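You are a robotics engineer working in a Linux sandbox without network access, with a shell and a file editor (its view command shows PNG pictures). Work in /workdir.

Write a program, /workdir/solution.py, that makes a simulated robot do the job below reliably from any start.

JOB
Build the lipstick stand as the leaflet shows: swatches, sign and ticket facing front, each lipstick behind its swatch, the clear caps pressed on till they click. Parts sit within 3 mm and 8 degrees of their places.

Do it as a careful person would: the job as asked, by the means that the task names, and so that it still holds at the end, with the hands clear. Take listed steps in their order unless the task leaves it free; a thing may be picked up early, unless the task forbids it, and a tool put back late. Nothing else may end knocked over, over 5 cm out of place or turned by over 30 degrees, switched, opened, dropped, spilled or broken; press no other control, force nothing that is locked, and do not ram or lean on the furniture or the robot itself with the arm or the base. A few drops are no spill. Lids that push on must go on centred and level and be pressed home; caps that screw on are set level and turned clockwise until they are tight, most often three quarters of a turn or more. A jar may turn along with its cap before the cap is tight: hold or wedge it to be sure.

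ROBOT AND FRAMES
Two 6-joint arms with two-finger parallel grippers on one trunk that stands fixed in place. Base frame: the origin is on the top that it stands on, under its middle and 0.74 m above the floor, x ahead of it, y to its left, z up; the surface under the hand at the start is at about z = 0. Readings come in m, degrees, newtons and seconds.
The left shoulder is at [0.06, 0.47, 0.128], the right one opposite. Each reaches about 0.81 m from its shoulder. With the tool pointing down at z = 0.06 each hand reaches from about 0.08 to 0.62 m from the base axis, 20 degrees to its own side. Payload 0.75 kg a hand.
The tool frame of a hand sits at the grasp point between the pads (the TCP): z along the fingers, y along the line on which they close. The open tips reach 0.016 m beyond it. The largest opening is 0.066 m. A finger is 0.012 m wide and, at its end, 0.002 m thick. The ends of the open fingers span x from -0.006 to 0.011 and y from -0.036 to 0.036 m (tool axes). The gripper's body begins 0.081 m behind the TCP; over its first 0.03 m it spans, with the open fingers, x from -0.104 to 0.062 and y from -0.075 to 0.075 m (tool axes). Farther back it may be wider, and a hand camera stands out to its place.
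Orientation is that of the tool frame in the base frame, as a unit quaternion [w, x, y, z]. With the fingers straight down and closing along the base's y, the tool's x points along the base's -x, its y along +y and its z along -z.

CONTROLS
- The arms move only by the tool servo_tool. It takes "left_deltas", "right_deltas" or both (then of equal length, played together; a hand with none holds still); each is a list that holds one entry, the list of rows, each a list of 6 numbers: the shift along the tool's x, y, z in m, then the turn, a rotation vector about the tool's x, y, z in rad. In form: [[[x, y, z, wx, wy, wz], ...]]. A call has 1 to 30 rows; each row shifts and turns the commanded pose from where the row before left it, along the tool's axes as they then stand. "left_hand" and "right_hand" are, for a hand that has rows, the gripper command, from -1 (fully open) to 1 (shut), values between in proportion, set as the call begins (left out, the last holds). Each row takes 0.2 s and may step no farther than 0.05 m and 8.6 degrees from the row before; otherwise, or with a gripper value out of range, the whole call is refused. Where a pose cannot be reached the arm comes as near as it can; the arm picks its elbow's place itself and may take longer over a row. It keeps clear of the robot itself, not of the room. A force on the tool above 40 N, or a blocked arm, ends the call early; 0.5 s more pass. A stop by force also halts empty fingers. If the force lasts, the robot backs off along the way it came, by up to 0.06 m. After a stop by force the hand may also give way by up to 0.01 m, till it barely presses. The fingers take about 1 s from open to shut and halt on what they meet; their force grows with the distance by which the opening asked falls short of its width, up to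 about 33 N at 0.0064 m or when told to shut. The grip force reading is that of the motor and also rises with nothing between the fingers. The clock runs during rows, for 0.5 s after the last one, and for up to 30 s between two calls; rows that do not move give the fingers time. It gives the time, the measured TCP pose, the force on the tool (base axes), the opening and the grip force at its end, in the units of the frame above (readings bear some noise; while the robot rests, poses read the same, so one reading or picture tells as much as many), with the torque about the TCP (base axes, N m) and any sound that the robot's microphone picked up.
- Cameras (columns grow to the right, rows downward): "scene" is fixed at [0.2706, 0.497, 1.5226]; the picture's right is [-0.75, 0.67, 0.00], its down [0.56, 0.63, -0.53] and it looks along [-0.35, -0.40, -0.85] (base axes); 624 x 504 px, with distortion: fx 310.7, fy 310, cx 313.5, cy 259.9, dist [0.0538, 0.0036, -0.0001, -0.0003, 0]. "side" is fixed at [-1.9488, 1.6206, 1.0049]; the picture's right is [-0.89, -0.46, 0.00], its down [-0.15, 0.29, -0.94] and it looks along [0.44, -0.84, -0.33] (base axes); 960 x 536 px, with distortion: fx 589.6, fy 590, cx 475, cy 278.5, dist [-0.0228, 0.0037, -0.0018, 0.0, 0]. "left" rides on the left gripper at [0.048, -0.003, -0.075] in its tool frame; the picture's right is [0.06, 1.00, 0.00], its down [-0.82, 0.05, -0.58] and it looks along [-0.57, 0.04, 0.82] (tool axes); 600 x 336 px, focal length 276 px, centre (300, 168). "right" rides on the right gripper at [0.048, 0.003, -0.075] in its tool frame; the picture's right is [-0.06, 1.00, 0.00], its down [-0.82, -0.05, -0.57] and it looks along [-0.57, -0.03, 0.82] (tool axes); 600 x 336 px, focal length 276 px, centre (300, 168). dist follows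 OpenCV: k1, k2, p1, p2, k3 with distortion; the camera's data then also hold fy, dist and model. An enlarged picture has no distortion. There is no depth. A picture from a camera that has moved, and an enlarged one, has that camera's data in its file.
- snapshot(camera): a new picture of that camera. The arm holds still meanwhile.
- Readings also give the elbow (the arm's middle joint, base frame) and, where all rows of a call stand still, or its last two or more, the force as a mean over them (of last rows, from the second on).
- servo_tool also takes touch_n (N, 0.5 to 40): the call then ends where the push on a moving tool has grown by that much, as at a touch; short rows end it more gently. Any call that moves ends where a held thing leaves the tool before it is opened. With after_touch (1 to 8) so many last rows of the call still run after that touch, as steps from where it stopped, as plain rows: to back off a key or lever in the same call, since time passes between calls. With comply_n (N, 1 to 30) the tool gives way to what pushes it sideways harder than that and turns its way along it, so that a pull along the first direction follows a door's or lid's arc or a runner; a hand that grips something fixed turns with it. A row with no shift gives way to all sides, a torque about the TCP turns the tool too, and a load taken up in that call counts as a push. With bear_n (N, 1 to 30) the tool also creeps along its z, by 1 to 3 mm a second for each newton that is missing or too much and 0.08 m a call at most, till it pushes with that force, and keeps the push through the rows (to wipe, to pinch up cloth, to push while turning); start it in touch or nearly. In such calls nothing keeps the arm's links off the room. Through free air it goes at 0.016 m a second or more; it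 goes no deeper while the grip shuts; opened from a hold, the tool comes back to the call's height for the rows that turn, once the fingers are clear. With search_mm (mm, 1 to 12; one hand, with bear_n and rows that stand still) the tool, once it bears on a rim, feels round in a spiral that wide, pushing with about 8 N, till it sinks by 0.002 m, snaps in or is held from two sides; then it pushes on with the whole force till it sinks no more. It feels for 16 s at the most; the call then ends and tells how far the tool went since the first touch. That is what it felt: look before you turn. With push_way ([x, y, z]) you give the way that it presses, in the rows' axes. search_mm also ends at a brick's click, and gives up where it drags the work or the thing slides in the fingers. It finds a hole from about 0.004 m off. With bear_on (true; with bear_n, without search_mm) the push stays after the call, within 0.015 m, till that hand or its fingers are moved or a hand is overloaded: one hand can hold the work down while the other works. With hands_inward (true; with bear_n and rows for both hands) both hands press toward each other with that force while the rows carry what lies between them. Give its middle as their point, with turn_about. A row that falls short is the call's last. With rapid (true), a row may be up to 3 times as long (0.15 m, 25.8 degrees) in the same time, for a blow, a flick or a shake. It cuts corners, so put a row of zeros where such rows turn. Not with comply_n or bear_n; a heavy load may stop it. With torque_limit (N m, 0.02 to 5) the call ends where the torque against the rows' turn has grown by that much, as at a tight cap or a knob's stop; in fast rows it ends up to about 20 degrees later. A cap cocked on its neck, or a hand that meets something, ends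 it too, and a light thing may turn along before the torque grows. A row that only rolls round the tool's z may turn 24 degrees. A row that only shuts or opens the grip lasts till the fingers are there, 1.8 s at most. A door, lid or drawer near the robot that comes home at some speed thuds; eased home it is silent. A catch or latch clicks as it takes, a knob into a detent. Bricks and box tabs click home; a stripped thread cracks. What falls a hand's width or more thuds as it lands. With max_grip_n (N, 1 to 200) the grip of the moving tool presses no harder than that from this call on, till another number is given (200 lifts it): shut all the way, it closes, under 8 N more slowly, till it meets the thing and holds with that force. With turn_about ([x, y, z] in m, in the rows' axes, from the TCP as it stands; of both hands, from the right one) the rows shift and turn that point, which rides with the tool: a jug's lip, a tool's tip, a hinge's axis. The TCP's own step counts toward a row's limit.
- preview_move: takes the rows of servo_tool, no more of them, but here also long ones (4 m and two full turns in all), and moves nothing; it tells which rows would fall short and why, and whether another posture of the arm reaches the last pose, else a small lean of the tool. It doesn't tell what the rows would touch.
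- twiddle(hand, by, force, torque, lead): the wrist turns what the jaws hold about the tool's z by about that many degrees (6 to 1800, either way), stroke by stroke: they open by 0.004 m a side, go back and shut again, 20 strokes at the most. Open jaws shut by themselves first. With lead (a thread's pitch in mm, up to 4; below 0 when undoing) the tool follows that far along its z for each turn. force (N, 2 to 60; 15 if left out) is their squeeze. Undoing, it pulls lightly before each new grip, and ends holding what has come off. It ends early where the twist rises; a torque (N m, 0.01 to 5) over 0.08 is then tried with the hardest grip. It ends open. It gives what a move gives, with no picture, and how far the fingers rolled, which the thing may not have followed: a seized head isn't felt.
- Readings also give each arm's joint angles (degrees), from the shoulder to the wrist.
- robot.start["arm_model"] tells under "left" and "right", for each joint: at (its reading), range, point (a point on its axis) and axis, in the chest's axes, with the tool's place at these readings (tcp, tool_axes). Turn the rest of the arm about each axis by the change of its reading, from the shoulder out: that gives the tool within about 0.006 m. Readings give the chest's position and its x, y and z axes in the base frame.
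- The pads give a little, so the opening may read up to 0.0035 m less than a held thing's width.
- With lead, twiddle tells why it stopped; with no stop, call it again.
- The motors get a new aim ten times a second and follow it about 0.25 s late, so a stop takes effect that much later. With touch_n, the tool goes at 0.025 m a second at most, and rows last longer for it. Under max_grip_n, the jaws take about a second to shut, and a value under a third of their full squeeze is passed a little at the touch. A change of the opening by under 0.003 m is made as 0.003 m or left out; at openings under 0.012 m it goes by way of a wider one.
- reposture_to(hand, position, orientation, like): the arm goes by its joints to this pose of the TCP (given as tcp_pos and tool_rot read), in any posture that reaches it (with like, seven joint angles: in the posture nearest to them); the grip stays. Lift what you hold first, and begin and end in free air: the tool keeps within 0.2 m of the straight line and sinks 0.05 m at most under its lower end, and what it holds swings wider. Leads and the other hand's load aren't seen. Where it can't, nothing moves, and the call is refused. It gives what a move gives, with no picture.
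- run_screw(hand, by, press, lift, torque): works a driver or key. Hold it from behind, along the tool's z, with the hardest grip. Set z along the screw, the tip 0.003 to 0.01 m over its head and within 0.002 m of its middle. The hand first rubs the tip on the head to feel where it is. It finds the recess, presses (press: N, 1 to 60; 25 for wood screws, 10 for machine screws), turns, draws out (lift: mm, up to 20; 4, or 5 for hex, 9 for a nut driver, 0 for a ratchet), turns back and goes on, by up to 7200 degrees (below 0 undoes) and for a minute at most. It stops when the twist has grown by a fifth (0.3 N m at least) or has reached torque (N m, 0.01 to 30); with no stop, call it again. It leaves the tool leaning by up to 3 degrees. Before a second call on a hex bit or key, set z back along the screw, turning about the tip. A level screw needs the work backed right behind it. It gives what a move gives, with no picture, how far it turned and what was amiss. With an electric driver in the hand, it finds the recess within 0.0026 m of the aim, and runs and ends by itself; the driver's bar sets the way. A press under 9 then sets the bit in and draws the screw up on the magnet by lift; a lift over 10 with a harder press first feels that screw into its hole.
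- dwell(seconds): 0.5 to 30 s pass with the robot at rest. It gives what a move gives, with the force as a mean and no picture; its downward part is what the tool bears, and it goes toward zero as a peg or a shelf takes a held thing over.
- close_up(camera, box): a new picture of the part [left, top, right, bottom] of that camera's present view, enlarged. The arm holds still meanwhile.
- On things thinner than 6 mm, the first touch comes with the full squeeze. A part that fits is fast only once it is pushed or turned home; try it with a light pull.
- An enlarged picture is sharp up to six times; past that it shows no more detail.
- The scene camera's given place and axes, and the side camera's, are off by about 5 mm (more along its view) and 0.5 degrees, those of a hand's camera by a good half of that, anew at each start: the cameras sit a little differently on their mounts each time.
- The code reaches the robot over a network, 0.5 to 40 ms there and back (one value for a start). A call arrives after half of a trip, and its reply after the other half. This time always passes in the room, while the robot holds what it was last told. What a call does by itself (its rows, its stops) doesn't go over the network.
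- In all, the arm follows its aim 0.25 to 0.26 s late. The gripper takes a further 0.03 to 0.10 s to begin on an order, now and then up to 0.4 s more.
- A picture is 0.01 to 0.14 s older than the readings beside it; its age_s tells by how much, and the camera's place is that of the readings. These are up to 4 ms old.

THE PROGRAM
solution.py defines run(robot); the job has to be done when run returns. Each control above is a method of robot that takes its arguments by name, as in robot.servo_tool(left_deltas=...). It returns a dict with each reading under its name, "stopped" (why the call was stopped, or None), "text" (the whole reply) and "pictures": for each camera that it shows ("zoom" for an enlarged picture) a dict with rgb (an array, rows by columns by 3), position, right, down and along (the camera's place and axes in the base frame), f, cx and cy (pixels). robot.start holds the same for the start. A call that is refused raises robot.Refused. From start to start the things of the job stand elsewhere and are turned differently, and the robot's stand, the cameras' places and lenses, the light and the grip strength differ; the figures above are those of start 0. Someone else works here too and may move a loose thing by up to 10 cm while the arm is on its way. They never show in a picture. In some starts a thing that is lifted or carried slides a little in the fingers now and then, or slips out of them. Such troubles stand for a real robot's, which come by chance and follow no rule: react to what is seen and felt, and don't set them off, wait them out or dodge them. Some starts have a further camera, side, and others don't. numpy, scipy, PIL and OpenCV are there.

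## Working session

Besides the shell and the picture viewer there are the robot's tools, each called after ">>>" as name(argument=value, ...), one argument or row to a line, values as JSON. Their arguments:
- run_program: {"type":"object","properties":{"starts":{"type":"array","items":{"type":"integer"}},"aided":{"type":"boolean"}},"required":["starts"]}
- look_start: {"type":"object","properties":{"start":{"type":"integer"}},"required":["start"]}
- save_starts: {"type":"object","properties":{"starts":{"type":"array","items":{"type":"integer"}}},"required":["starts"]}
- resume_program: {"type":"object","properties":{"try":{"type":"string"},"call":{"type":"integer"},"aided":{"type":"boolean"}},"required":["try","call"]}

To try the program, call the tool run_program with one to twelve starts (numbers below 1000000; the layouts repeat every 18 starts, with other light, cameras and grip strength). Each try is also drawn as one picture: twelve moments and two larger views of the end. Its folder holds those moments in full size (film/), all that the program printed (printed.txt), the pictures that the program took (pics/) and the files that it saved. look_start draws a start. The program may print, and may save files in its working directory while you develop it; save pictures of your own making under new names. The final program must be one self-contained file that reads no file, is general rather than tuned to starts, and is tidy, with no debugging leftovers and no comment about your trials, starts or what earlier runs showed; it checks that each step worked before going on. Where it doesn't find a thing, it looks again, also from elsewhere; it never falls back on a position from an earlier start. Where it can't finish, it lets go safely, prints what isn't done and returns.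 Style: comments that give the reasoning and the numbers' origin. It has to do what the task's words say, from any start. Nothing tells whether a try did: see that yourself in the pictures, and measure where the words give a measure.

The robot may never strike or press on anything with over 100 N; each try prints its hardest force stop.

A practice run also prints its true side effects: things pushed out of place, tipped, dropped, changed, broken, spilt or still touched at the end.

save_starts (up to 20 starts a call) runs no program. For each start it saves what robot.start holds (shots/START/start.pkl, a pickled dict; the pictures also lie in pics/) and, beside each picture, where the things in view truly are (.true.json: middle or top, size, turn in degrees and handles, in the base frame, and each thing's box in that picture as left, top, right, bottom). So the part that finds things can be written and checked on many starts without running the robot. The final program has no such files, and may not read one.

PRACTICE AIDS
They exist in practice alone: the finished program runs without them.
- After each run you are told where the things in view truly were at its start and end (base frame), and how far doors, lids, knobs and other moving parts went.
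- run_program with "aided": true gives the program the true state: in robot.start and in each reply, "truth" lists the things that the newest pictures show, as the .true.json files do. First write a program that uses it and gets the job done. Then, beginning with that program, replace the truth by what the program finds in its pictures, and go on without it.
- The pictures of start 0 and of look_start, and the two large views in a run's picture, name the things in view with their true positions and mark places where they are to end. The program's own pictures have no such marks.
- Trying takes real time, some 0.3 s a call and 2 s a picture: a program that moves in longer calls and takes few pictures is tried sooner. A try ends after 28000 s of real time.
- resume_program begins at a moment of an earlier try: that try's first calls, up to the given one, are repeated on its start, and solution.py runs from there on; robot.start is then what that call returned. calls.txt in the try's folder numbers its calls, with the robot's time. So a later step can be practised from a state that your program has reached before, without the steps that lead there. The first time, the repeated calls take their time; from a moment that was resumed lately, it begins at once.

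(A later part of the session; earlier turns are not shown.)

```bash
cd /workdir && cat src/g_job.py
```

```text
# ----------------------------------------------------------------------------------------------
# How each kind of part is held and seated
# ----------------------------------------------------------------------------------------------
class Grip:
    """A way to hold a part: the pinched point, the heading of the hand (0 closes along the part's
    y, with the camera toward -x) and a tilt about the closing line that lowers the camera's side."""

    def __init__(self, point, yaw, tilt, width, cost):
        self.tool = pose(np.array(point) * MM, turn(2, yaw) @ turn(1, -tilt) @ DOWN) @ pose(-PINCH)
        self.width, self.cost = width * MM, cost


def grips(points, yaws, tilts, width, best_tilt=0, cost=0.0):
    return [Grip(point, yaw, tilt, width, cost + abs(tilt - best_tilt) / 60 + 0.1 * k)
            for k, point in enumerate(points) for yaw in yaws for tilt in tilts]


class Kind:
    """In millimetres: tips are the points that enter the seat first, gates the heights over the seat
    at which they can catch on a rim, and play how far they may be off. A round part may be held at
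    any spin about its axis, and where it lies on its side also across its waist."""

    def __init__(self, grips_, tips, gates, play, waist=None):
        self.grips, self.tips, self.play = grips_, np.array(tips, float) * MM, play * MM
        self.gates, self.clear = np.array(gates) * MM, gates[0] * MM
        self.spins = pose(R=turn(2, np.arange(0, 360, 15) if waist else np.zeros(1)))
        across = [*range(75, 121, 15), *range(-120, -59, 15)] if waist else []
        self.other_grips = grips([(0, 0, waist)], (0,), across, grips_[0].width / MM, 90)


STEEP, BOTH_ENDS, FOOT = range(-45, 46, 15), [(-PANEL_X, 0, 0), (PANEL_X, 0, 0)], [(0, 0, 0)]
KINDS = {
    PANEL: Kind(grips([(0, 42, 101)], (0, 180), STEEP, 26) + grips([(0, 49, 101)], (90, -90), STEEP, 6, cost=0.2),
                [(0, -40, -14), (0, 40, -14)], [14], 0.45),
    BAR: Kind(grips([(0, 0, 10)], (0, 180), range(-30, 31, 10), 38), BOTH_ENDS, [14.5], 0.85),
    SIGN: Kind(grips([(0, 0, 75)], (0, 180), STEEP, 3), BOTH_ENDS, [30, 20, 10], 0.7),
    LIPSTICK: Kind(grips([(0, 0, 24)], (0,), range(10, 71, 10), 20, 30), FOOT, [16 - HOLE_FLOOR], 1.0, 22),
    CAP: Kind(grips([(0, 0, 30)], (0,), range(0, 71, 10), 21, 20), FOOT, [68 - COLLAR, 48 - COLLAR], 0.5, 23),
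    TICKET: Kind(grips([(0, 0, 31)], (0, 180), STEEP, 3), [(-35, 0, 0), (35, 0, 0)], [TICKET_DEPTH], 0.5),
    CUP: Kind(grips([(0, 0, 31)], (0,), range(0, 71, 10), 35.6, 20), FOOT, [CUP_DEPTH], 0.7, 21),
}
CHAMFER = 0.8 * MM  # every mouth has one, and it draws a part in from that much farther off
CAP_FORCES = range(4, 29, 4)  # newtons; a push fit takes 5 to 25, and the robot stops at 40 with its friction


class Seat:
    """Where a part belongs: at a point of one host, or between the same points of two."""

    def __init__(self, name, shape, hosts, point, fits=lambda part: True):
        self.name, self.shape, self.hosts, self.point, self.fits = name, shape, hosts, np.array(point) * MM, fits
        self.kind, self.part, self.clicked = KINDS[shape], None, False

    def pose(self):
        depth = self.kind.gates[-1] * UP  # a host that leans has to be met at its mouth
        mouths = [place(host.pose(), self.point + depth) for host in self.hosts]
        across = mouths[1] - mouths[0] if len(mouths) == 2 else self.hosts[0].pose()[:3, 0]
        return pose(np.mean(mouths, 0) - depth, turn(2, np.degrees(np.arctan2(across[1], across[0]))))

    def error(self):
        """Sideways offset, height and lean (degrees) of the part's tips against the seat."""
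        M = inv(self.pose()) @ self.part.pose()
        off = place(M, self.kind.tips) - self.kind.tips
        return norm(off[:, :2], axis=1).max(), off[:, 2].max(), lean(M)

    def is_down(self):
        """A part that has caught on a rim stands as high as that gate."""
        return self.error()[1] < min(4 * MM, 0.65 * self.kind.gates[-1])

    def is_right(self):
        """The job allows 3 mm and 8 degrees."""
        return self.is_down() and self.error()[0] < 3 * MM and self.error()[2] < 7

    def ends(self):
        """The tips that go to each host, and how much their place against it is in doubt."""
        ends = np.split(place(self.part.pose(), self.kind.tips), len(self.hosts))
        return ends, np.array([doubt(host.filter.between(self.part, host), end) for host, end in zip(self.hosts, ends)])

    def pin(self):
        """Tells the filter that the tips rest on the seat's floor, within the play."""
        for host, tip in zip(itertools.cycle(self.hosts), self.kind.tips):
            at, due = place(self.part.pose(), tip), place(host.pose(), self.point + tip * (len(self.hosts) == 1))
            H = point_motion(self.part.motion() - host.motion(), [at])[0]
            host.filter.observe(H, due - at, [self.kind.play, self.kind.play, 0.3 * MM])


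# ----------------------------------------------------------------------------------------------
# Taking a part and seating it
# ----------------------------------------------------------------------------------------------
LOOK_BACK = 60 * MM  # this far back along the fingers, the camera sees the whole part above their tips
OPEN_TO_TAKE, OPEN_TO_LEAVE = 18 * MM, 10 * MM
LIFT = 42 * MM  # which takes any part out of the rack or its seat


def backed(M, distance):
    return M @ pose(-distance * UP)


class Handler(Finder):
    def __init__(self, robot):
        super().__init__(robot)
        self.tried_grips = []

    # -- choosing a grip -----------------------------------------------------------------------
    def ease(self, arm, tools, lift, width, ignore):
        """How easily each of an array of poses is entered along the fingers and left upward."""
        ways = np.stack([tools, backed(tools, 25 * MM), backed(tools, LOOK_BACK), raised(tools, lift)], -3)
        Q = arm.joints_for(ways)
        room = joint_room(Q).min(-1)
        near, score = room > 0, np.full(room.shape, -np.inf)
        if near.any():
            gaps, heights = arm.clearance(Q[near][:, :3].reshape(-1, 6), width, np.zeros((0, 3)), [arm.other, *ignore])
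            gap = np.where(heights > 0, gaps, 0).reshape(-1, 3).min(1)
            fine = 1.5 * np.tanh(room[near] / 15) + 1.5 * np.tanh(gap / (7 * MM)) - np.abs(Q[near][:, 0, 3]) / 200
            score[near] = np.where(gap > 1.5 * MM, fine, -np.inf)
        return score

    def ease_at_seat(self, arm, seat, tool, width):
        """For each spin of a part that has the tool at that pose in its own frame."""
        return self.ease(arm, seat.pose() @ seat.kind.spins @ tool, seat.kind.clear + 15 * MM, width + OPEN_TO_LEAVE,
                         [seat.part or arm])

    def ways(self, seat, poses, ignore=()):
        """Each arm and grip that can fill a seat, and how easily from each of those poses at each spin."""
        for arm, grip in itertools.product(self.arms, seat.kind.grips):
            put = self.ease_at_seat(arm, seat, grip.tool, grip.width).max() - grip.cost
            if put > -np.inf:
                tools = poses[:, None] @ seat.kind.spins @ grip.tool
                yield arm, grip, put + self.ease(arm, tools, LIFT, grip.width + OPEN_TO_TAKE, ignore)

    def choose(self, parts, seat):
        """The part, arm, grip and spin that are easiest both where the part is and at its seat, if any do."""
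        best = (-np.inf, None)
        for arm, grip, scores in self.ways(seat, np.array([part.pose() for part in parts])):
            for part, by_spin in zip(parts, scores):
                score = by_spin.max() - 0.5 * self.tried_grips.count((part, arm, grip))
                if score > best[0]:
                    best = (score, (part, arm, grip, seat.kind.spins[by_spin.argmax()]))
        return best[1]

    def move_aside(self, part, seat):
        """Sets a part that no hand can take straight to its seat down at a place, and in a way, that one can."""
        kind, free = seat.kind, spots(WORK_AREA, 0.02)
        free = free[(self.room(free) > 45 * MM) & (self.floor(free) == 0)]
        rests = np.array([pose(point, turn(2, self.rng.uniform(0, 360))) @ rest
                          for point in self.rng.choice(free, 50) for rest, _ in part.stock.rests])
        onward = np.full(len(rests), -np.inf)
        for _, _, scores in self.ways(seat, rests, [part]):
            onward = np.maximum(onward, scores.max(1))
        rests, onward = rests[np.argsort(-onward)[:30], None] @ kind.spins, -np.sort(-onward)[:30, None]
        best = (-np.inf,)
        for arm, grip in itertools.product(self.arms, kind.grips + kind.other_grips):
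            take = self.ease(arm, part.pose() @ kind.spins @ grip.tool, LIFT, grip.width + OPEN_TO_TAKE, [])
            if take.max() > -np.inf:
                scores = take.max() + onward + self.ease(arm, rests @ grip.tool, LIFT, grip.width + OPEN_TO_LEAVE, [part])
                score = scores.max() - 0.5 * self.tried_grips.count((part, arm, grip))
                if score > best[0]:
                    best = (score, arm, grip, kind.spins[take.argmax()], rests.reshape(-1, 4, 4)[scores.argmax()])
        if best[0] == -np.inf or part.stock.racked:
            raise Stuck(f"no hand can take the {part.name} to its place")
        _, arm, grip, spin, rest = best
        self.take(part, arm, grip, spin)
        self.set_down(arm, rest)

    # -- taking and leaving --------------------------------------------------------------------
    def confirm(self, arm, part):
        """Measures a part with that hand's camera."""
        if part not in self.examine(arm, [part], place(part.pose(), part.shape.corners)):
            raise Gone(part)

    def take(self, part, arm, grip, spin):
        tips = PINCH + np.outer((-0.5, 0.5), (0, grip.width, 0))
        self.tried_grips.append((part, arm, grip))
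        part.hand_to(part.parent, spin)

        def tool():
            return part.pose() @ grip.tool

        arm.claim([tool(), backed(tool(), LOOK_BACK), raised(tool(), LIFT)])
        arm.grip(grip.width + OPEN_TO_TAKE)
        arm.travel(arm.joints_for(backed(tool(), LOOK_BACK)))
        self.confirm(arm, part)
        arm.slide(backed(tool(), 25 * MM))
        arm.settle(arm.joints_for(backed(tool(), 25 * MM)), tips, 1.5 * MM)
        self.confirm(arm, part)
        arm.slide(tool(), pace=6 * MM)
        arm.settle(arm.joints_for(tool()), tips, 0.7 * MM)
        arm.grip(0)
        if not max(-4.5 * MM, -0.7 * grip.width) < arm.width - grip.width < 2 * MM:  # the pads give 3.5 mm
            raise Gone(part)
        part.taken_from = part.pose()
        part.hand_to(arm)
        part.loosen(spread((0.7, 1, 0.7), 1.2), arm.pose() @ pose(PINCH))
        arm.held, arm.held_width, part.sunk = part, arm.width, -1.0
        arm.slide(raised(arm.pose(), LIFT), free=False, pace=6 * MM)

    def let_go(self, arm, parent):
        """Takes the push off, opens and backs away along the fingers."""
        part, arm.held = arm.held, None
        part.hand_to(parent)
        part.loosen(spread(0.7, 1))
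        arm.play_aims([arm.aim_for(arm.q)])
        arm.grip(arm.held_width + OPEN_TO_LEAVE + MM)
        arm.slide(backed(arm.pose(), LOOK_BACK))

    def set_down(self, arm, M):
        """Leaves the held part at that pose on the table."""
        part = arm.held
        arm.claim([M @ inv(part.local)])
        arm.travel(arm.joints_for(raised(M, LIFT) @ inv(part.local)))
        self.examine(arm, [part], place(part.pose(), part.shape.corners))
        arm.slide(raised(M, 6 * MM) @ inv(part.local), pace=6 * MM)
        arm.slide(raised(M, -1.5 * MM) @ inv(part.local), free=False, pace=2.5 * MM)
        self.let_go(arm, None)
        part.put(M, spread(1.5, 1))

    # -- seating -------------------------------------------------------------------------------
    def inspect(self, arm, seat):
        """Fits a seat's part and hosts to a picture of that hand; returns those that were made out."""
        return self.examine(arm, [*seat.hosts, seat.part], place(seat.part.pose(), seat.shape.corners))

    def observe(self, arm, seat, tried):
        """The same, from where a free hand best sees the end of the part that is most in doubt."""
        ends, doubts = seat.ends()
        for k in np.argsort(-doubts):
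            corners = MM * np.array(list(itertools.product((-15, 15), (-15, 15), (-20, 35))))
            focus = (ends[k][:, None] + corners).reshape(-1, 3)
            if arm.travel_to_any(self.best_views(arm, seat.part, seat.hosts[k], ends[k], focus, tried)):
                tried.append(arm.camera.pose()[:3, 3])
                return self.examine(arm, [*seat.hosts, seat.part], focus)
        return set()

    def align(self, arm, seat, tried, least):
        """Looks from the holding hand, then at least so often from the other, till part and seat are
        known against each other to under a third of what the mouth takes."""
        made_out = self.inspect(arm, seat)
        for looks in range(3):
            if (looks >= least and seat.ends()[1].max() < (seat.kind.play + CHAMFER) / 3.5
                    and made_out >= {seat.part, *seat.hosts}):
                break
            made_out |= self.observe(arm.other, seat, tried)
        if made_out.isdisjoint(seat.hosts):
            raise Gone(self.plinth)
        if seat.part not in made_out:
            self.set_down(arm, seat.part.taken_from)
            raise Gone(seat.part)

    def peck(self, arm, mouth, free):
        """Dips the tips from just over a pose to just under it; False if they land on a rim there."""
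        kind = KINDS[arm.held.shape]
        tips = place(arm.held.local, kind.tips)
        tip = tips.mean(0)
        level = place(mouth, tip)[2]
        hover = arm.swung(arm.joints_for(mouth), tip, level + 3 * MM)
        arm.slide(arm.pose(hover), free, pace=4 * MM)
        arm.settle(hover, tips, 0.5 * kind.play, free)
        for dip in (3.5 * MM, 6 * MM):
            arm.follow(np.linspace(arm.q, arm.swung(arm.q, tip, level - dip), 4)[1:], free=False)
            if place(arm.pose(), tip)[2] < level - 2.2 * MM:
                return True
        arm.follow([arm.swung(arm.q, tip, level + 5 * MM)], free=False, primed=True)
        return False

    def enter(self, arm, seat, tool):
        """Passes the gates one by one, after a miss trying a little to either side, and goes down."""
        kind = seat.kind
        for gate in kind.gates:
            free = gate == kind.clear or seat.shape is CAP  # a cap has 2.5 mm round the lipstick's bullet
            aside = unit(np.r_[self.rng.standard_normal(2), 0]) * (kind.play + CHAMFER) * 0.7
            if not any(self.peck(arm, pose(side * aside) @ tool(gate), free) for side in (0, 1, -1)):
                return False
        arm.slide(tool(-MM), free=False, pace=2.5 * MM)
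        if seat.shape is not CAP:
            arm.press(seat.part.local[:3, 3], [3])
            self.inspect(arm, seat)
        return seat.is_down()

    def click(self, arm, seat, point, clicks):
        """Presses ever harder till a click has been heard since there were so many."""
        with contextlib.suppress(Stuck):  # the robot's own limit on force may end it first
            arm.press(point, CAP_FORCES, lambda: self.clicks > clicks)
        seat.clicked = self.clicks > clicks

    def put(self, arm, seat):
        part, kind, clicks, tried = seat.part, seat.kind, self.clicks, []
        spin = kind.spins[self.ease_at_seat(arm, seat, inv(part.local), arm.width).argmax()]

        def tool(height):
            return raised(seat.pose(), height) @ spin @ inv(part.local)

        arm.other.clear_view()
        front = pose(-12 * MM * seat.pose()[:3, 1] * (part.shape is BAR))  # lets the camera see the pegs
        arm.claim([tool(0), tool(kind.clear + 20 * MM)])
        arm.travel(arm.joints_for(front @ tool(kind.clear + 20 * MM)))
        for attempt in range(4):
            arm.slide(front @ tool(kind.clear + 8 * MM))
            self.align(arm, seat, tried, min(attempt, 1))
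            arm.claim([tool(0), backed(tool(0), LOOK_BACK)])
            entered = self.enter(arm, seat, tool)
            for host in seat.hosts:  # every touch may have shifted them a little
                self.unsettle(host, 0.3)
            if entered:
                if part.shape is CAP:
                    self.click(arm, seat, part.local[:3, 3], clicks)
                return self.let_go(arm, self.plinth)
            self.unsettle(part, 0.3)
            rise = np.clip(kind.clear + 8 * MM - seat.error()[1], 5 * MM, 60 * MM)
            arm.slide(raised(arm.pose(), rise), free=False, pace=5 * MM)
        raise Stuck(f"the {part.name} doesn't go into its place")

    def push_home(self, seat):
        """Presses a cap that slid in the fingers before it clicked, now with the shut fingertips on its top."""
        cap, tip = seat.part, MM * np.array([6, 0, 16])
        holds = np.vstack([seat.kind.spins @ pose(CAP.bounds[1] * UP, turn(1, -tilt) @ DOWN) @ pose(-tip)
                           for tilt in range(0, 41, 10)])
        scores = {arm: self.ease(arm, cap.pose() @ holds, LIFT, 0, [cap]) for arm in self.arms}
        arm = max(scores, key=lambda one: scores[one].max())

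        def tool(height):
            return raised(cap.pose(), height) @ holds[scores[arm].argmax()]

        arm.claim([tool(0), tool(LIFT)])
        arm.grip(0)
        arm.travel(arm.joints_for(tool(30 * MM)))
        self.inspect(arm, seat)
        arm.slide(tool(5 * MM), pace=5 * MM)
        arm.settle(arm.joints_for(tool(5 * MM)), [tip], MM)
        clicks = self.clicks
        arm.slide(tool(-MM), free=False, pace=2.5 * MM)
        self.click(arm, seat, tip, clicks)
        arm.slide(raised(arm.pose(), LIFT), free=False, pace=5 * MM)
        if not seat.clicked:
            raise Stuck("the cap doesn't click")

    def sits(self, seat, arm=None):
        """True if a seat's part is seen to sit right, by that hand from where it is or by either from elsewhere."""
        made_out, tried = self.inspect(arm, seat) if arm else set(), []
        for observer in [*self.free_arms(seat.pose()[:3, 3]) * 2, None]:
            # A clear cap may not show against the sign, but one that clicked is on its lipstick.
            seen = seat.part in made_out or seat.clicked and seat.hosts[0] in made_out
            if observer is None or seen and seat.is_right():
                break
            self.unsettle(seat.part, 1)
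            made_out |= self.observe(observer, seat, tried)
        if not seen:
            raise Gone(seat.part)
        return seat.is_right()


# ----------------------------------------------------------------------------------------------
# The job
# ----------------------------------------------------------------------------------------------
class Builder(Handler):
    def __init__(self, robot):
        super().__init__(robot)
        self.done = []

    def colours(self, shape):
        """All known parts of a shape, with their colours read."""
        parts = [part for part in self.parts if part.shape is shape]
        for part in parts:
            if part.colours is None:
                self.read(part)
        return parts

    def ranked(self, shape, paler):
        """A test for the paler, or the darker, of the two bars or cups."""
        def fits(part):
            return part is (max if paler else min)(self.colours(shape), key=lambda one: one.colours.mean())
        return fits

    def matching(self, swatches, number):
        """A test for the lipstick that goes with one of the swatches. Light and shade change the
        brightness more than the hue, and all six are matched together."""
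        def fits(part):
            sticks = self.colours(LIPSTICK)
            gap = swatches[:, None] - np.array([stick.colours[0] for stick in sticks])
            rows, columns = linear_sum_assignment(gap.var(-1) + 0.15 * gap.mean(-1) ** 2)
            return (number, sticks.index(part)) in zip(rows, columns)
        return fits

    def seats(self):
        """The leaflet's steps. The back row comes before the front row, which would be in its way."""
        plinth, names = [self.plinth], ("left", "middle", "right")
        for side in (1, -1):
            yield Seat(f"{names[side + 1]} panel", PANEL, plinth, (side * PANEL_X, PANEL_Y, PLINTH_TOP))
        panels = [seat.part for seat in self.done[1::-1]]
        yield Seat("pale bar", BAR, panels, LOW_STEP, self.ranked(BAR, True))
        yield Seat("dark bar", BAR, panels, HIGH_STEP, self.ranked(BAR, False))
        bars = [seat.part for seat in self.done[3:1:-1]]
        yield Seat("sign", SIGN, panels, NOTCH)
        swatches = np.vstack([bar.colours for bar in bars])
        holes = list(itertools.product(zip(("back", "front"), bars), zip(names, (-HOLE_PITCH, 0, HOLE_PITCH))))
        for k, ((row, bar), (name, x)) in enumerate(holes):
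            yield Seat(f"{row} {name} lipstick", LIPSTICK, [bar], (x, 0, HOLE_FLOOR), self.matching(swatches, k))
        for seat in self.done[5:11]:
            yield Seat(f"cap of the {seat.name}", CAP, [seat.part], (0, 0, COLLAR))
        yield Seat("ticket", TICKET, plinth, (0, TICKET_Y, PLINTH_TOP - TICKET_DEPTH))
        for name, side in (("white cup", -1), ("grey cup", 1)):
            yield Seat(name, CUP, plinth, (side * CUP_X, CUP_Y, PLINTH_TOP - CUP_DEPTH), self.ranked(CUP, side < 0))

    def fetch(self, seat):
        """Takes the part that belongs in a seat, and returns the arm that has it."""
        if any(part.shape is seat.shape for part in self.missing) and (seat.shape is not CAP or not self.loose(CAP)):
            self.take_stock(WORK_AREA)
        self.colours(seat.shape)
        parts = [seat.part] if seat.part else list(filter(seat.fits, self.loose(seat.shape)))
        if not parts:
            raise Stuck(f"the {seat.name} is nowhere to be seen")
        for _ in range(3):
            choice = self.choose(parts, seat)
            if choice:
                self.take(*choice)
                seat.part, seat.clicked = choice[0], False
                return choice[1]
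            self.move_aside(parts[0], seat)
        raise Stuck(f"no hand can take the {seat.name} to its place")

    def fill(self, seat):
        """One try at a seat, going on from wherever the last one ended."""
        arm = next((arm for arm in self.arms if arm.held), None)
        if arm and arm.held is not seat.part:
            self.set_down(arm, arm.held.taken_from)
            arm = None
        if arm or not (seat.part and seat.part.parent and self.sits(seat)):
            arm = arm or self.fetch(seat)
            self.put(arm, seat)
            if not self.sits(seat, arm):
                raise Stuck(f"the {seat.name} doesn't sit right")
        if seat.shape is CAP and not seat.clicked:
            self.push_home(seat)
        seat.pin()

    def recover(self, trouble, seat):
        """Gets the hands into free air and finds out where things are now."""
        lost = trouble.part if isinstance(trouble, Gone) else None
        for arm in self.arms:
            if arm.holds():
                arm.slide(raised(arm.pose(), 25 * MM), free=False, pace=5 * MM)
            elif arm.held:
                lost = arm.held
                self.let_go(arm, None)
                if lost is seat.part and seat.error()[0] < 5 * MM:  # it may have dropped into its place
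                    lost.put(inv(self.plinth.pose()) @ seat.pose(), spread(1, 1.5), self.plinth)
                    lost = None
            elif min(arm.clearance(arm.q[None])) < MARGIN:
                arm.grip(max(arm.width, 30 * MM))
                arm.slide(backed(arm.pose(), 40 * MM), free=False)
        if lost is not None:
            if lost is seat.part:
                seat.part = None
            self.seek(lost)

    def persist(self, action, seat=None):
        """Does a step, recovering from whatever goes wrong, up to eight times."""
        trouble = None
        for _ in range(8):
            try:
                if trouble:
                    self.recover(trouble, seat)
                return action(seat) if seat else action()
            except Stuck as error:
                print(f"Setback at the {seat.name if seat else 'survey'}: {error}.")
                trouble = error
        raise trouble

    def withdraw(self):
        """Sets down what a hand still holds, where it was taken from, and parks both arms."""
        for arm in self.arms:
            if arm.holds():
                self.set_down(arm, arm.held.taken_from)
            elif arm.held:
                self.let_go(arm, None)
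        for arm in self.arms * 2:
            arm.park()


def run(robot):
    builder, doing = Builder(robot), "finding the parts"
    try:
        builder.persist(builder.survey)
        for seat in builder.seats():
            doing = seat.name
            builder.persist(builder.fill, seat)
            builder.done.append(seat)
        print("The stand is built.")
    except Stuck as trouble:
        print(f"Not done: {doing} ({trouble}), nor the leaflet's steps after it.")
    try:
        builder.withdraw()
    except Stuck as trouble:
        print(f"The arms could not withdraw: {trouble}")
```

```bash
cd /workdir && cat src/d_motion.py src/e_cell.py
```

```text
# ----------------------------------------------------------------------------------------------
# Moving the arms
# ----------------------------------------------------------------------------------------------
class Stuck(Exception):
    """A step can't be done in the way that was tried."""


class HeldBack(Stuck):
    """The robot ended a move by itself, at the end of its reach or to keep off its own body."""


class Gone(Stuck):
    """A part isn't where it was."""

    def __init__(self, part):
        super().__init__(f"the {part.name} isn't where it was")
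        self.part = part


FULLY_OPEN = 0.066
# On its way a hand keeps this far from everything, since it trails its aim by up to a centimetre,
# and this high over the table, where somebody may have moved a lipstick (68 mm).
MARGIN, HEADROOM = 18 * MM, 80 * MM
LEVER = np.radians([0.5, 0.5, 0.4, 0.15, 0.22, 0.12])  # about how far a degree of each joint moves the hand
FOREARM_SHAPE = Shape().cylinder(36, -35, 300)
UPPER_ARM_SHAPE = Shape().cylinder(42, 0, 325).box((0, 90), (-35, 35), (270, 330))
PARK = {"left": pose((0.30, 0.45, 0.27), DOWN), "right": pose((0.33, -0.45, 0.29), DOWN)}


class Arm(Tool):
    """Takes a tool to true poses. A joint stops short of its aim by a sag under the arm's weight and
    by a play that friction leaves toward the side it came from; both are learnt as it moves."""
    # Measured in free air, in degrees: sag and added play for each kg m, and the play without load.
    SAG, DRAG = np.array([0, 1.15, 0.9, 5.0, 7.0, 0]), np.array([0, 0.95, 0.85, 0, 0, 0])
    PLAY = np.array([0.17, 0.03, 0.05, 0.13, 0.22, 0.16])
    # Every move also misses its aim at random, by about 0.4 mm and 0.08 degrees; per joint that is:
    JITTER = np.array([0.07, 0.12, 0.2, 0.12, 0.17, 0.14])
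    GIVE = np.array([1.0, 0.22, 0.25, 0.8, 0.8, 3.0])  # degrees for each N m; 1.4 N a mm at the hand
    JOINT_SETS = np.array(list(itertools.product((False, True), repeat=6))[1:])

    def __init__(self, cell, hand):
        super().__init__(cell.filter, hand, cell.robot.start)
        self.cell, self.held, self.held_width = cell, None, 0.0
        self.lag = np.tile([0.0, 1.0, 1.0], (6, 1))  # for each joint an offset, and shares of sag and play
        self.lag_doubt = np.tile(np.diag([0.1, 0.2, 0.2]) ** 2, (6, 1, 1))
        self.lose_track()

    @property
    def other(self):
        return next(arm for arm in self.cell.arms if arm is not self)

    def holds(self):
        """The fingers shut further as soon as a part is out of them."""
        return self.held is not None and self.width > 0.6 * self.held_width

    # -- clearance -----------------------------------------------------------------------------
    def solids(self):
        Rs, points, _ = links(self.stand.local, self.true_joints())
        return [(self, hand_shape(self.width), self.pose()), (self, FOREARM_SHAPE, pose(points[2], Rs[2])),
                (self, UPPER_ARM_SHAPE, pose(points[1], Rs[1]))]

    def clearance(self, Q, width=None, load=None, ignore=()):
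        """For a stack of postures: the gap to everything else, and the height over the table.
        The load is given by points in the tool frame; left out, it is the held part."""
        if load is None:
            load = place(self.held.local, self.held.shape.skin) if self.held else np.zeros((0, 3))
        Rs, joints, tcp = links(self.stand.local, self.true_joints(Q))
        fine = np.vstack([finger_points(self.width if width is None else width), load])
        forearm = [joints[2] + Rs[2][..., 2] * along for along in np.linspace(0, FOREARM, 9)]
        upper_arm = [joints[1] + Rs[1][..., 2] * along for along in (0.22, 0.26, UPPER_ARM)]
        points = np.concatenate([place(pose(tcp, Rs[5]), np.vstack([fine, HAND_BALLS[:, :3]])),
                                 np.stack(forearm + upper_arm, 1)], 1)
        radii = np.r_[np.zeros(len(fine)), HAND_BALLS[:, 3] + 4 * MM, [0.038] * 9, [0.027] * 3]
        gaps, lows, highs = np.full(len(Q), 0.05), points.min(1) - 0.07, points.max(1) + 0.07
        for _, shape, M in self.cell.solids(self, self.held or self, *ignore):
            corners, (low, high) = place(M, shape.corners), shape.bounds
            rows = np.flatnonzero(((corners.min(0) < highs) & (corners.max(0) > lows)).all(1))
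            local = place(inv(M), points[rows])
            beyond = np.maximum(np.maximum(low - local, local - high), 0)
            row, column = np.nonzero(np.sqrt(dot(beyond, beyond)) <= np.maximum(gaps[rows, None], 0) + radii)
            np.minimum.at(gaps, rows[row], shape.distance(local[row, column]) - radii[column])
        return gaps, (points[..., 2] - radii).min(1)

    def route(self, goal):
        """The shortest free chain of straight joint moves over a few sampled postures, or None.
        The margins shrink toward the two ends to what these have themselves."""
        ends = np.array([self.q, goal])
        tools, (end_gaps, end_heights) = self.pose(ends), self.clearance(ends)
        least_room = min(joint_room(ends).min(), 0) - 1

        def free(Q):
            M = self.pose(Q)[:, None]
            away = (norm((M - tools)[..., :3, 3] * [1, 1, 0.3], axis=-1)
                    + 0.05 * norm((M - tools)[..., :3, :3], axis=(-1, -2)))
            gaps, heights = self.clearance(Q)
            return ((gaps >= np.minimum(MARGIN, (end_gaps - 2 * MM + 0.3 * away).min(1)))
                    & (heights >= np.minimum(HEADROOM, (end_heights - 2 * MM + 0.6 * away).min(1)))
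                    & (joint_room(Q) > least_room))

        steps = np.array([0.02, 0.04, 0.07, 0.11, 0.16, 0.22])
        backed = [M @ pose(-np.outer(steps[:4], UP)) for M in tools]
        lifted = self.joints_for(np.vstack([*backed, *(raised(M, steps) for M in tools)]))
        drawn = (np.linspace(*lifted[[-8, -2]], 120)
                 + self.cell.rng.standard_normal((120, 6)) * [20, 14, 18, 20, 20, 30])
        nodes = np.vstack([ends, lifted[free(lifted)], drawn[free(drawn)][:40]])
        costs = norm((nodes[:, None] - nodes) * LEVER, axis=-1) + 0.03
        tested = set()
        while len(tested) < 250:
            before = dijkstra(costs, indices=0, return_predecessors=True)[1]
            if before[1] < 0:
                break
            chain = [1]
            while chain[0]:
                chain.insert(0, before[chain[0]])
            for a, b in zip(chain, chain[1:]):
                if (a, b) not in tested:
                    tested.add((a, b))
                    if not free(np.linspace(nodes[a], nodes[b], int(costs[a, b] / 0.01))).all():
                        costs[a, b] = costs[b, a] = 0
                        break
            else:
                return nodes[chain]
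        return None

    # -- commands ------------------------------------------------------------------------------
    def lag_terms(self, q, side):
        moments = weight_moments(q)
        return np.c_[np.ones(6), self.SAG * moments, side * (self.PLAY + self.DRAG * np.abs(moments))]

    def aim_for(self, q, side=0):
        """The aim that brings each joint to q, moving to that side; with no side, that keeps it there."""
        return q + (self.lag_terms(q, side) * self.lag).sum(1)

    def lose_track(self):
        """Rows count from the robot's own aim, which isn't told at the start or after a stop."""
        self.command, self.tracked = forward(SHOULDER[self.hand], self.q), False
        self.lag_doubt[:, 0, 0] += self.JITTER ** 2 * 9

    def regain_track(self):
        """Sets the aim outright, a little over where the hand is, once that is in free air."""
        if self.tracked or self.cell.rack and min(self.clearance(self.q[None])) < 0.015:
            return
        command = raised(forward(SHOULDER[self.hand], self.aim_for(self.q)), 5 * MM)
        quaternion = np.roll(Rotation.from_matrix(command[:3, :3]).as_quat(), 1)
        with contextlib.suppress(self.cell.robot.Refused):
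            reply = self.cell.call("reposture_to", hand=self.hand, position=command[:3, 3].tolist(),
                                   orientation=quaternion.tolist(), like=self.cell.reply[self.hand + "_joint angles"])
            self.command, self.tracked = command, True
            self.check(reply)

    def bend_elbow(self):
        """An elbow that starts at or past its stretch (11 degrees) would follow rows to the wrong side,
        up to its stop. An arc up and down again at full stretch swings it over to the right one."""
        for _ in range(3):
            start = self.q
            if self.cell.reply[self.hand + "_joint angles"][3] > 19:
                return
            for rise, elbow in ((12, 11.5), (6, 11.5), (2, 22), (2, 40)):
                goal = start + np.array([rise, (elbow - start[2]) / 2]) @ [[0, -1, 0, 0, 1, 0], [0, -1, 2, 0, -1, 0]]
                with contextlib.suppress(HeldBack):
                    self.play_aims(np.linspace(inverse(SHOULDER[self.hand], self.command), goal, 6)[1:])

    def check(self, reply):
        """Raises unless a move ran to its end with the part still in the fingers."""
        if reply["stopped"] or "out of reach" in reply["text"]:
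            self.lose_track()
            self.other.tracked = False
            if reply["stopped"]:
                raise Stuck(f"the {self.hand} arm was {reply['stopped']}")
            raise HeldBack(f"the {self.hand} arm fell short")
        if self.held and not self.holds():
            raise Stuck(f"the {self.held.name} slipped out of the fingers")

    def play_aims(self, aims):
        """Sends the joints' aims as rows, none over 48 mm or 8.3 degrees (the limits are 50 and 8.6)."""
        rows = []
        for aim in aims:
            target = forward(SHOULDER[self.hand], aim)
            step = step_of(inv(self.command) @ target)
            count = int(max(norm(step[:3]) / 0.048, np.degrees(norm(step[3:])) / 8.3)) + 1
            for left in range(count, 0, -1):
                row = step_of(inv(self.command) @ target) / left
                rows.append(row.tolist())
                self.command = self.command @ nudge(row)
        for k in range(0, len(rows), 30):
            self.check(self.cell.call("servo_tool", **{self.hand + "_deltas": [rows[k:k + 30]]}))

    def follow(self, postures, free=True, primed=False):
        """Goes through postures, aiming each joint beyond them by its lag. Primed, it first takes up
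        the play, so that all joints start together. Only free air teaches anything about the lag."""
        start, q, side, aims = self.q, self.q, np.zeros(6), []
        for posture in postures:
            moving = np.abs(posture - q) > 0.2 * self.JITTER
            side, q = np.where(moving, np.sign(posture - q), side), np.where(moving, posture, q)
            if primed and not aims:
                aims.append(self.aim_for(start, 0.8 * side))
            aims.append(self.aim_for(q, side))
        self.play_aims(aims)
        self.lag_doubt[:, 0, 0] += (self.JITTER * (0.15 + 2 * norm((q - start) * LEVER))) ** 2
        miss = norm((self.pose(q) - self.pose())[:3, 3])  # as a rule 1 to 4 mm
        self.tracked &= miss < 8 * MM
        if miss > 25 * MM:
            self.lose_track()
            raise Stuck(f"the {self.hand} arm didn't get to where it was sent")
        if free:
            self.learn_lag(side, np.abs(self.q - start) > 0.3 * self.JITTER)

    def learn_lag(self, side, moved):
        h = self.lag_terms(self.q, side)
        Ph = np.einsum("jab,jb->ja", self.lag_doubt, h)
        surprise = inverse(SHOULDER[self.hand], self.command) - self.aim_for(self.q, side)
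        variance = np.maximum((Ph * h).sum(1) + self.JITTER ** 2, (surprise / 3) ** 2)
        gain = Ph * (moved * (side != 0) / variance)[:, None]
        self.lag = self.lag + gain * surprise[:, None]
        self.lag_doubt = self.lag_doubt - gain[:, :, None] * Ph[:, None]

    def travel_to_any(self, goals):
        """Goes round all that is known to the first of a few postures that has a free way, if one has."""
        for goal in goals[:6]:
            self.regain_track()
            chain = self.route(goal)
            if chain is not None:
                with contextlib.suppress(HeldBack):
                    self.follow_chain(chain)
                    return True
        return False

    def travel(self, goal):
        """Goes to a posture, the other arm making way if it has to. Each search for a way draws anew."""
        if not self.travel_to_any([goal]):
            if not self.other.held:
                self.other.park()
            if not self.travel_to_any([goal] * 3):
                raise Stuck(f"the {self.hand} arm finds no free way")

    def follow_chain(self, chain):
        postures = []
        for a, b in zip(chain, chain[1:]):  # each leg eases in and out, so that no corner is cut
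            count = int(norm((b - a) * LEVER) / 0.03) + 2
            postures += [a + (b - a) * (1 - np.cos(np.pi * k / count)) / 2 for k in range(1, count + 1)]
        self.follow(postures)

    def park(self):
        goal = self.joints_for(PARK[self.hand])
        return np.abs(goal - self.q).max() < 5 or self.travel_to_any([goal] * 3)

    def claim(self, tools):
        """Sends the other arm away if it is in the way of those poses."""
        Q = self.joints_for(np.array(tools))
        if self.clearance(Q, ignore=[None, *self.cell.parts])[0].min() < MARGIN and not self.other.park():
            raise Stuck(f"the {self.other.hand} arm can't make way")

    def slide(self, M, free=True, pace=10 * MM):
        """Goes to a true pose in a straight line, at that pace for each row."""
        start = self.pose()
        step = step_of(inv(start) @ M)
        count = int(max(norm(step[:3]), 0.15 * norm(step[3:])) / pace) + 1
        self.follow([self.joints_for(start @ nudge(step * k / count)) for k in range(1, count + 1)], free, True)

    def swung(self, q, point, height):
        """That posture with a point of the tool brought to a height by the shoulder alone. Friction
        holds the other joints meanwhile, so this is the one move that has next to no jitter sideways."""
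        at = place(self.pose(q), [point])
        rate = point_motion(joint_twists(self.stand.local, self.true_joints(q)), at)[0, 2, 1]
        return q + np.eye(6)[1] * (height - at[0, 2]) / rate

    def settle(self, goal, points, tolerance, free=True):
        """Corrects till points of the tool would pass within the tolerance of where the goal has them,
        on a swing of the shoulder. Each time only those joints move that gain more than they jitter."""
        M, J = self.pose(goal), joint_twists(self.stand.local, self.true_joints(goal))
        V = point_motion(J, place(M, points))
        sideways = V[:, :2] - V[:, :2, 1, None] * (V[:, 2] / V[:, 2, 1, None])[:, None]
        A = np.vstack([sideways.reshape(-1, 6) / tolerance, V[:, 2] / (1.2 * MM), J[3:] / np.radians(1)])
        chosen = A * self.JOINT_SETS[:, None]
        jitter = ((chosen @ np.linalg.solve(J, twists(M) * spread(0.4, 0.08))) ** 2).sum((1, 2))
        for k in range(12 if free else 6):
            miss = A @ (goal - self.q)
            if np.abs(miss).max() < 1 + 0.06 * k:
                break
            steps = np.linalg.pinv(chosen) @ miss
            self.follow([self.q + steps[np.argmin(((miss - steps @ A.T) ** 2).sum(1) + 0.2 * jitter)]], free)

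    def press(self, point, newtons, until=lambda: False):
        """Pushes a point of the tool straight down with each of those forces in turn, till a test holds.
        Pushed harder, the arm would bend aside; each stage corrects for what the last one showed."""
        J = joint_twists(self.stand.local, self.true_joints())
        rise = point_motion(J, place(self.pose(), [point]))[0, 2]
        goal, trim, upward = self.q, np.zeros(6), np.linalg.solve(J, np.r_[UP, 0, 0, 0])
        for torques in np.outer(newtons, -np.degrees(rise)):
            if until():
                break
            self.play_aims([self.aim_for(goal, 0.7 * np.tanh(torques / 0.2)) + self.GIVE * torques + trim] * 2)
            goal = goal + upward * (rise @ (self.q - goal))
            trim = trim + 0.6 * (goal - self.q)

    def grip(self, width):
        """Opens to that width, or shuts; the command runs from 1 (shut) to -1 (fully open)."""
        command = 1 - 2 * min(width, FULLY_OPEN) / FULLY_OPEN
        self.cell.call("servo_tool", **{self.hand + "_deltas": [[[0.0] * 6]], self.hand + "_hand": command})

    def clear_view(self):
        """Opens the fingers wide, if they have the room, so that they hide less from the camera."""
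        if self.width < FULLY_OPEN - 3 * MM and self.clearance(self.q[None], FULLY_OPEN)[0] > 8 * MM:
            self.grip(FULLY_OPEN)

    def viewpoints(self, centres, distances, elevations, count=4000):
        """Random free postures that have one of the centres in the picture's half without fingers."""
        draw = functools.partial(self.cell.rng.uniform, size=count)
        level = np.array([[0.0, 0, 1], [1, 0, 0], [0, 1, 0]])  # looking along x; the picture is upside down
        R = turn(2, draw(0, 360)) @ turn(1, draw(*elevations)) @ level @ turn(2, draw(-25, 25))
        eyes = self.cell.rng.choice(np.atleast_2d(centres), count) - R[..., 2] * draw(*distances)[:, None]
        tools = pose(eyes, R @ turn(0, draw(-20, -8))) @ inv(self.camera.local)
        Q = self.joints_for(tools)
        Q = Q[joint_room(Q) > 4][:400]
        gaps, heights = self.clearance(Q)
        return Q[(gaps > MARGIN + 4 * MM) & (heights > HEADROOM)]

# ----------------------------------------------------------------------------------------------
# The work cell: both arms, the parts and what stands around them
# ----------------------------------------------------------------------------------------------
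def fixtures():
    """What never moves, roomily: the walls ahead and to the right, the shop's things to the left of
    the work, the mast that leans back between the arms, and their feet as the robot guards them."""
    foot = Shape().cylinder(119, 0, 100).cylinder(95, 0, 195)
    return [(None, Shape().box((690, 900), (-900, 900), (0, 900)), pose()),
            (None, Shape().box((-900, 900), (-900, -575), (0, 900)), pose()),
            (None, Shape().box((170, 700), (440, 900), (0, 70)).box((440, 700), (460, 900), (0, 280)), pose()),
            (None, Shape().cylinder(62, 0, 125), pose()),
            (None, Shape().cylinder(40, 0, 700), pose((0, 0, 0.08), turn(1, -12))),
            *((None, foot, pose((*SHOULDER[hand][:2, 3], 0))) for hand in HANDS)]


LEAFLET = Shape().box((0, 60), (-480, 50), (0, 335))  # from its foot up; it leans back by over 30 degrees
UNEXPLORED = Shape().box((0, 600), (-560, 440), (0, 150))  # the racked panels stand 128 high


class Cell:
    def __init__(self, robot):
        self.robot, self.rng = robot, np.random.default_rng(0)
        self.reply = {key: value for key, value in robot.start.items() if key != "pictures"}
        self.filter, self.parts, self.fixtures = Filter(), [], fixtures()
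        self.leaflet_foot, self.rack, self.clicks = 0.44, None, 0
        self.arms = [Arm(self, hand) for hand in HANDS]

    def call(self, control, **arguments):
        reply = getattr(self.robot, control)(**arguments)
        self.clicks += bool(re.search("heard:.*(snap|click)", reply["text"]))
        if "left_tcp_pos" in reply:
            self.reply = {key: value for key, value in reply.items() if key != "pictures"}
            for arm in self.arms:
                arm.note(tool_reading(reply, arm.hand))
                arm.width = reply[arm.hand + "_width"]
        return reply

    def part_solids(self):
        return [(part, part.shape, part.pose()) for part in self.parts]

    def leaflet(self, foot):
        return None, LEAFLET, pose((foot, 0, 0), turn(1, 30))

    def solids(self, *without):
        """All that an arm has to keep off, but for what those owners have."""
        solids = self.fixtures + [self.leaflet(self.leaflet_foot), (None, self.rack or UNEXPLORED, pose())]
        solids += self.part_solids() + [s for arm in self.arms if arm not in without for s in arm.solids()]
        return [s for s in solids if s[0] not in without]

    def picture(self, arm, points=None, wander=0.0):
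        """A picture of that hand's camera. Given points, it is enlarged to them, but only so far
        that what may lie off by the wander stays within the reach of an EdgeFit."""
        wide, box = Picture(arm.lens, arm), None
        if points is not None:
            pixels = np.clip(wide.project(points), 0, wide.size)
            blur = wide.f * wander / norm(points - wide.pose()[:3, 3], axis=1).min()
            share = max(((np.ptp(pixels, axis=0) + 16 + 6 * blur) / wide.size).max(), blur / 14, 1 / 4)
            if share < 0.85:
                half = share * wide.size / 2
                middle = np.clip((pixels.min(0) + pixels.max(0)) / 2, half, wide.size - half)
                box = np.rint(np.r_[middle - half, middle + half]).astype(int).tolist()
        reply = self.call("close_up", camera=arm.hand, box=box) if box else self.call("snapshot", camera=arm.hand)
        data = reply["pictures"]["zoom" if box else arm.hand]
        arm.note(camera_reading(data) @ inv(arm.mount))
        return Picture(data, arm, arm.other.solids())

    def fit(self, picture, frame, least=0.5):
        fit = EdgeFit(picture, frame, self.part_solids())
        fit.passed = fit.run(least)
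        if frame is picture.tool:
            picture.mask_fingers()
        return fit

    def track(self, picture, part):
        """Fits a part that has most likely stayed, but may have moved a little. Since a part that
        slid along its edges still fits in part, the wider guesses are tried unless nearly all fits."""
        before, results = self.filter.save(), []
        for scale, handicap in ((0, 0), (1, 0.07), (3, 0.14)):
            self.filter.restore(before)
            self.unsettle(part, scale)
            fit = self.fit(picture, part, 0.5 + handicap)
            results.append((fit.support - handicap if fit.passed else -scale, fit, self.filter.save()))
            if not fit.seen or fit.passed and fit.support > 0.9:
                break
        _, fit, after = max(results, key=lambda result: result[0])
        self.filter.restore(after if fit.passed else before)
        return fit

    def examine(self, arm, parts, points):
        """Fits those parts, in that order, to one picture of the points; returns those that were made out."""
        wander = max(doubt(self.filter.between(part, arm.camera), points) for part in parts)
        picture = self.picture(arm, points, wander + MM)
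        return {part for part in parts if self.track(picture, part).passed}

    def unsettle(self, part, scale):
        """Allows for an unseen move: about the fingertips that hold a part, over the table, or both
        in its seat and along with the plinth."""
        if part.parent in self.arms:
            part.loosen(scale * spread((2, 0.5, 2), (1, 4, 1.5)), part.parent.pose() @ pose(PINCH))
        elif part.parent is None:
            part.loosen(scale * spread((2, 2, 0), (0, 0, 1.5)), pose(part.pose()[:3, 3]))
        else:
            part.loosen(scale * spread(0.7, 1.2))
            self.unsettle(part.parent, scale / 3)

    def promise(self, arm, Q, part, focus):
        """The information on a part's pose that each posture's picture of the focus would give."""
        cameras, wide = arm.pose(Q) @ arm.camera.local, Picture(arm.lens, arm)
        M, edges, eyes = part.pose(), part.shape.edges[::2], cameras[:, None, :3, 3]
        points, facing, crease = part.shape.seen_from(place(inv(M), eyes), edges)
        points, centre = place(M, points), focus.mean(0)
        seen = facing & wide.shows(wide.project(points, cameras))
        seen &= norm(points - centre, axis=-1) < norm(focus - centre, axis=1).max() + 15 * MM
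        seen &= in_sight(eyes, points, edges, part, self.part_solids() + arm.other.solids())
        across = unit(np.cross(points - eyes, edges[:, TANGENT] @ M[:3, :3].T))
        J = np.concatenate([across, np.cross(points, across)], -1)
        numbers = edges[:, NUMBER].astype(int)
        error = (0.15 * MM + 0.3 * norm(points - eyes, axis=-1) / (2 * wide.f)) * np.where(crease, 4, 1)
        return np.einsum("nk,nki,nkj->nij", seen / error ** 2 / (np.bincount(numbers)[numbers] + 2), J, J)

    def best_views(self, arm, part, against, points, focus, tried):
        """The postures whose pictures would tell more of how a part's points stand against another
        frame, the best first. Directions that were tried count less, as their errors would only recur."""
        centre = focus.mean(0)
        extent = norm(focus - centre, axis=1).max()
        Q = arm.viewpoints(centre, (0.11 + 0.6 * extent, 0.24 + 1.2 * extent), (12, 70))
        Q = np.vstack([Q[:150], arm.q])
        A = twists(pose(centre))
        loose, arm_alone = (inv(A * spread(*s) ** 2 @ A.T) for s in ((20, 10), (0.7, 0.25)))
        host = self.promise(arm, Q, against, focus) if isinstance(against, Part) else 0
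        view = inv(self.promise(arm, Q, part, focus) + loose) + inv(host + arm_alone)
        known = self.filter.between(part, against) + A * spread(0.3, 0.2) ** 2 @ A.T
        left = doubt(inv(inv(known) + inv(view)), points) / doubt(known, points)
        cost = np.log(left) + 0.2 * norm((Q - arm.q) * LEVER, axis=1)
        sights = unit((arm.pose(Q) @ arm.camera.local)[:, :3, 3] - centre)
        for eye in tried:
            cost += 0.5 * np.exp(-(norm(sights - unit(eye - centre), axis=1) / 0.5) ** 2)
        return Q[left < 0.9][np.argsort(cost[left < 0.9])]
```

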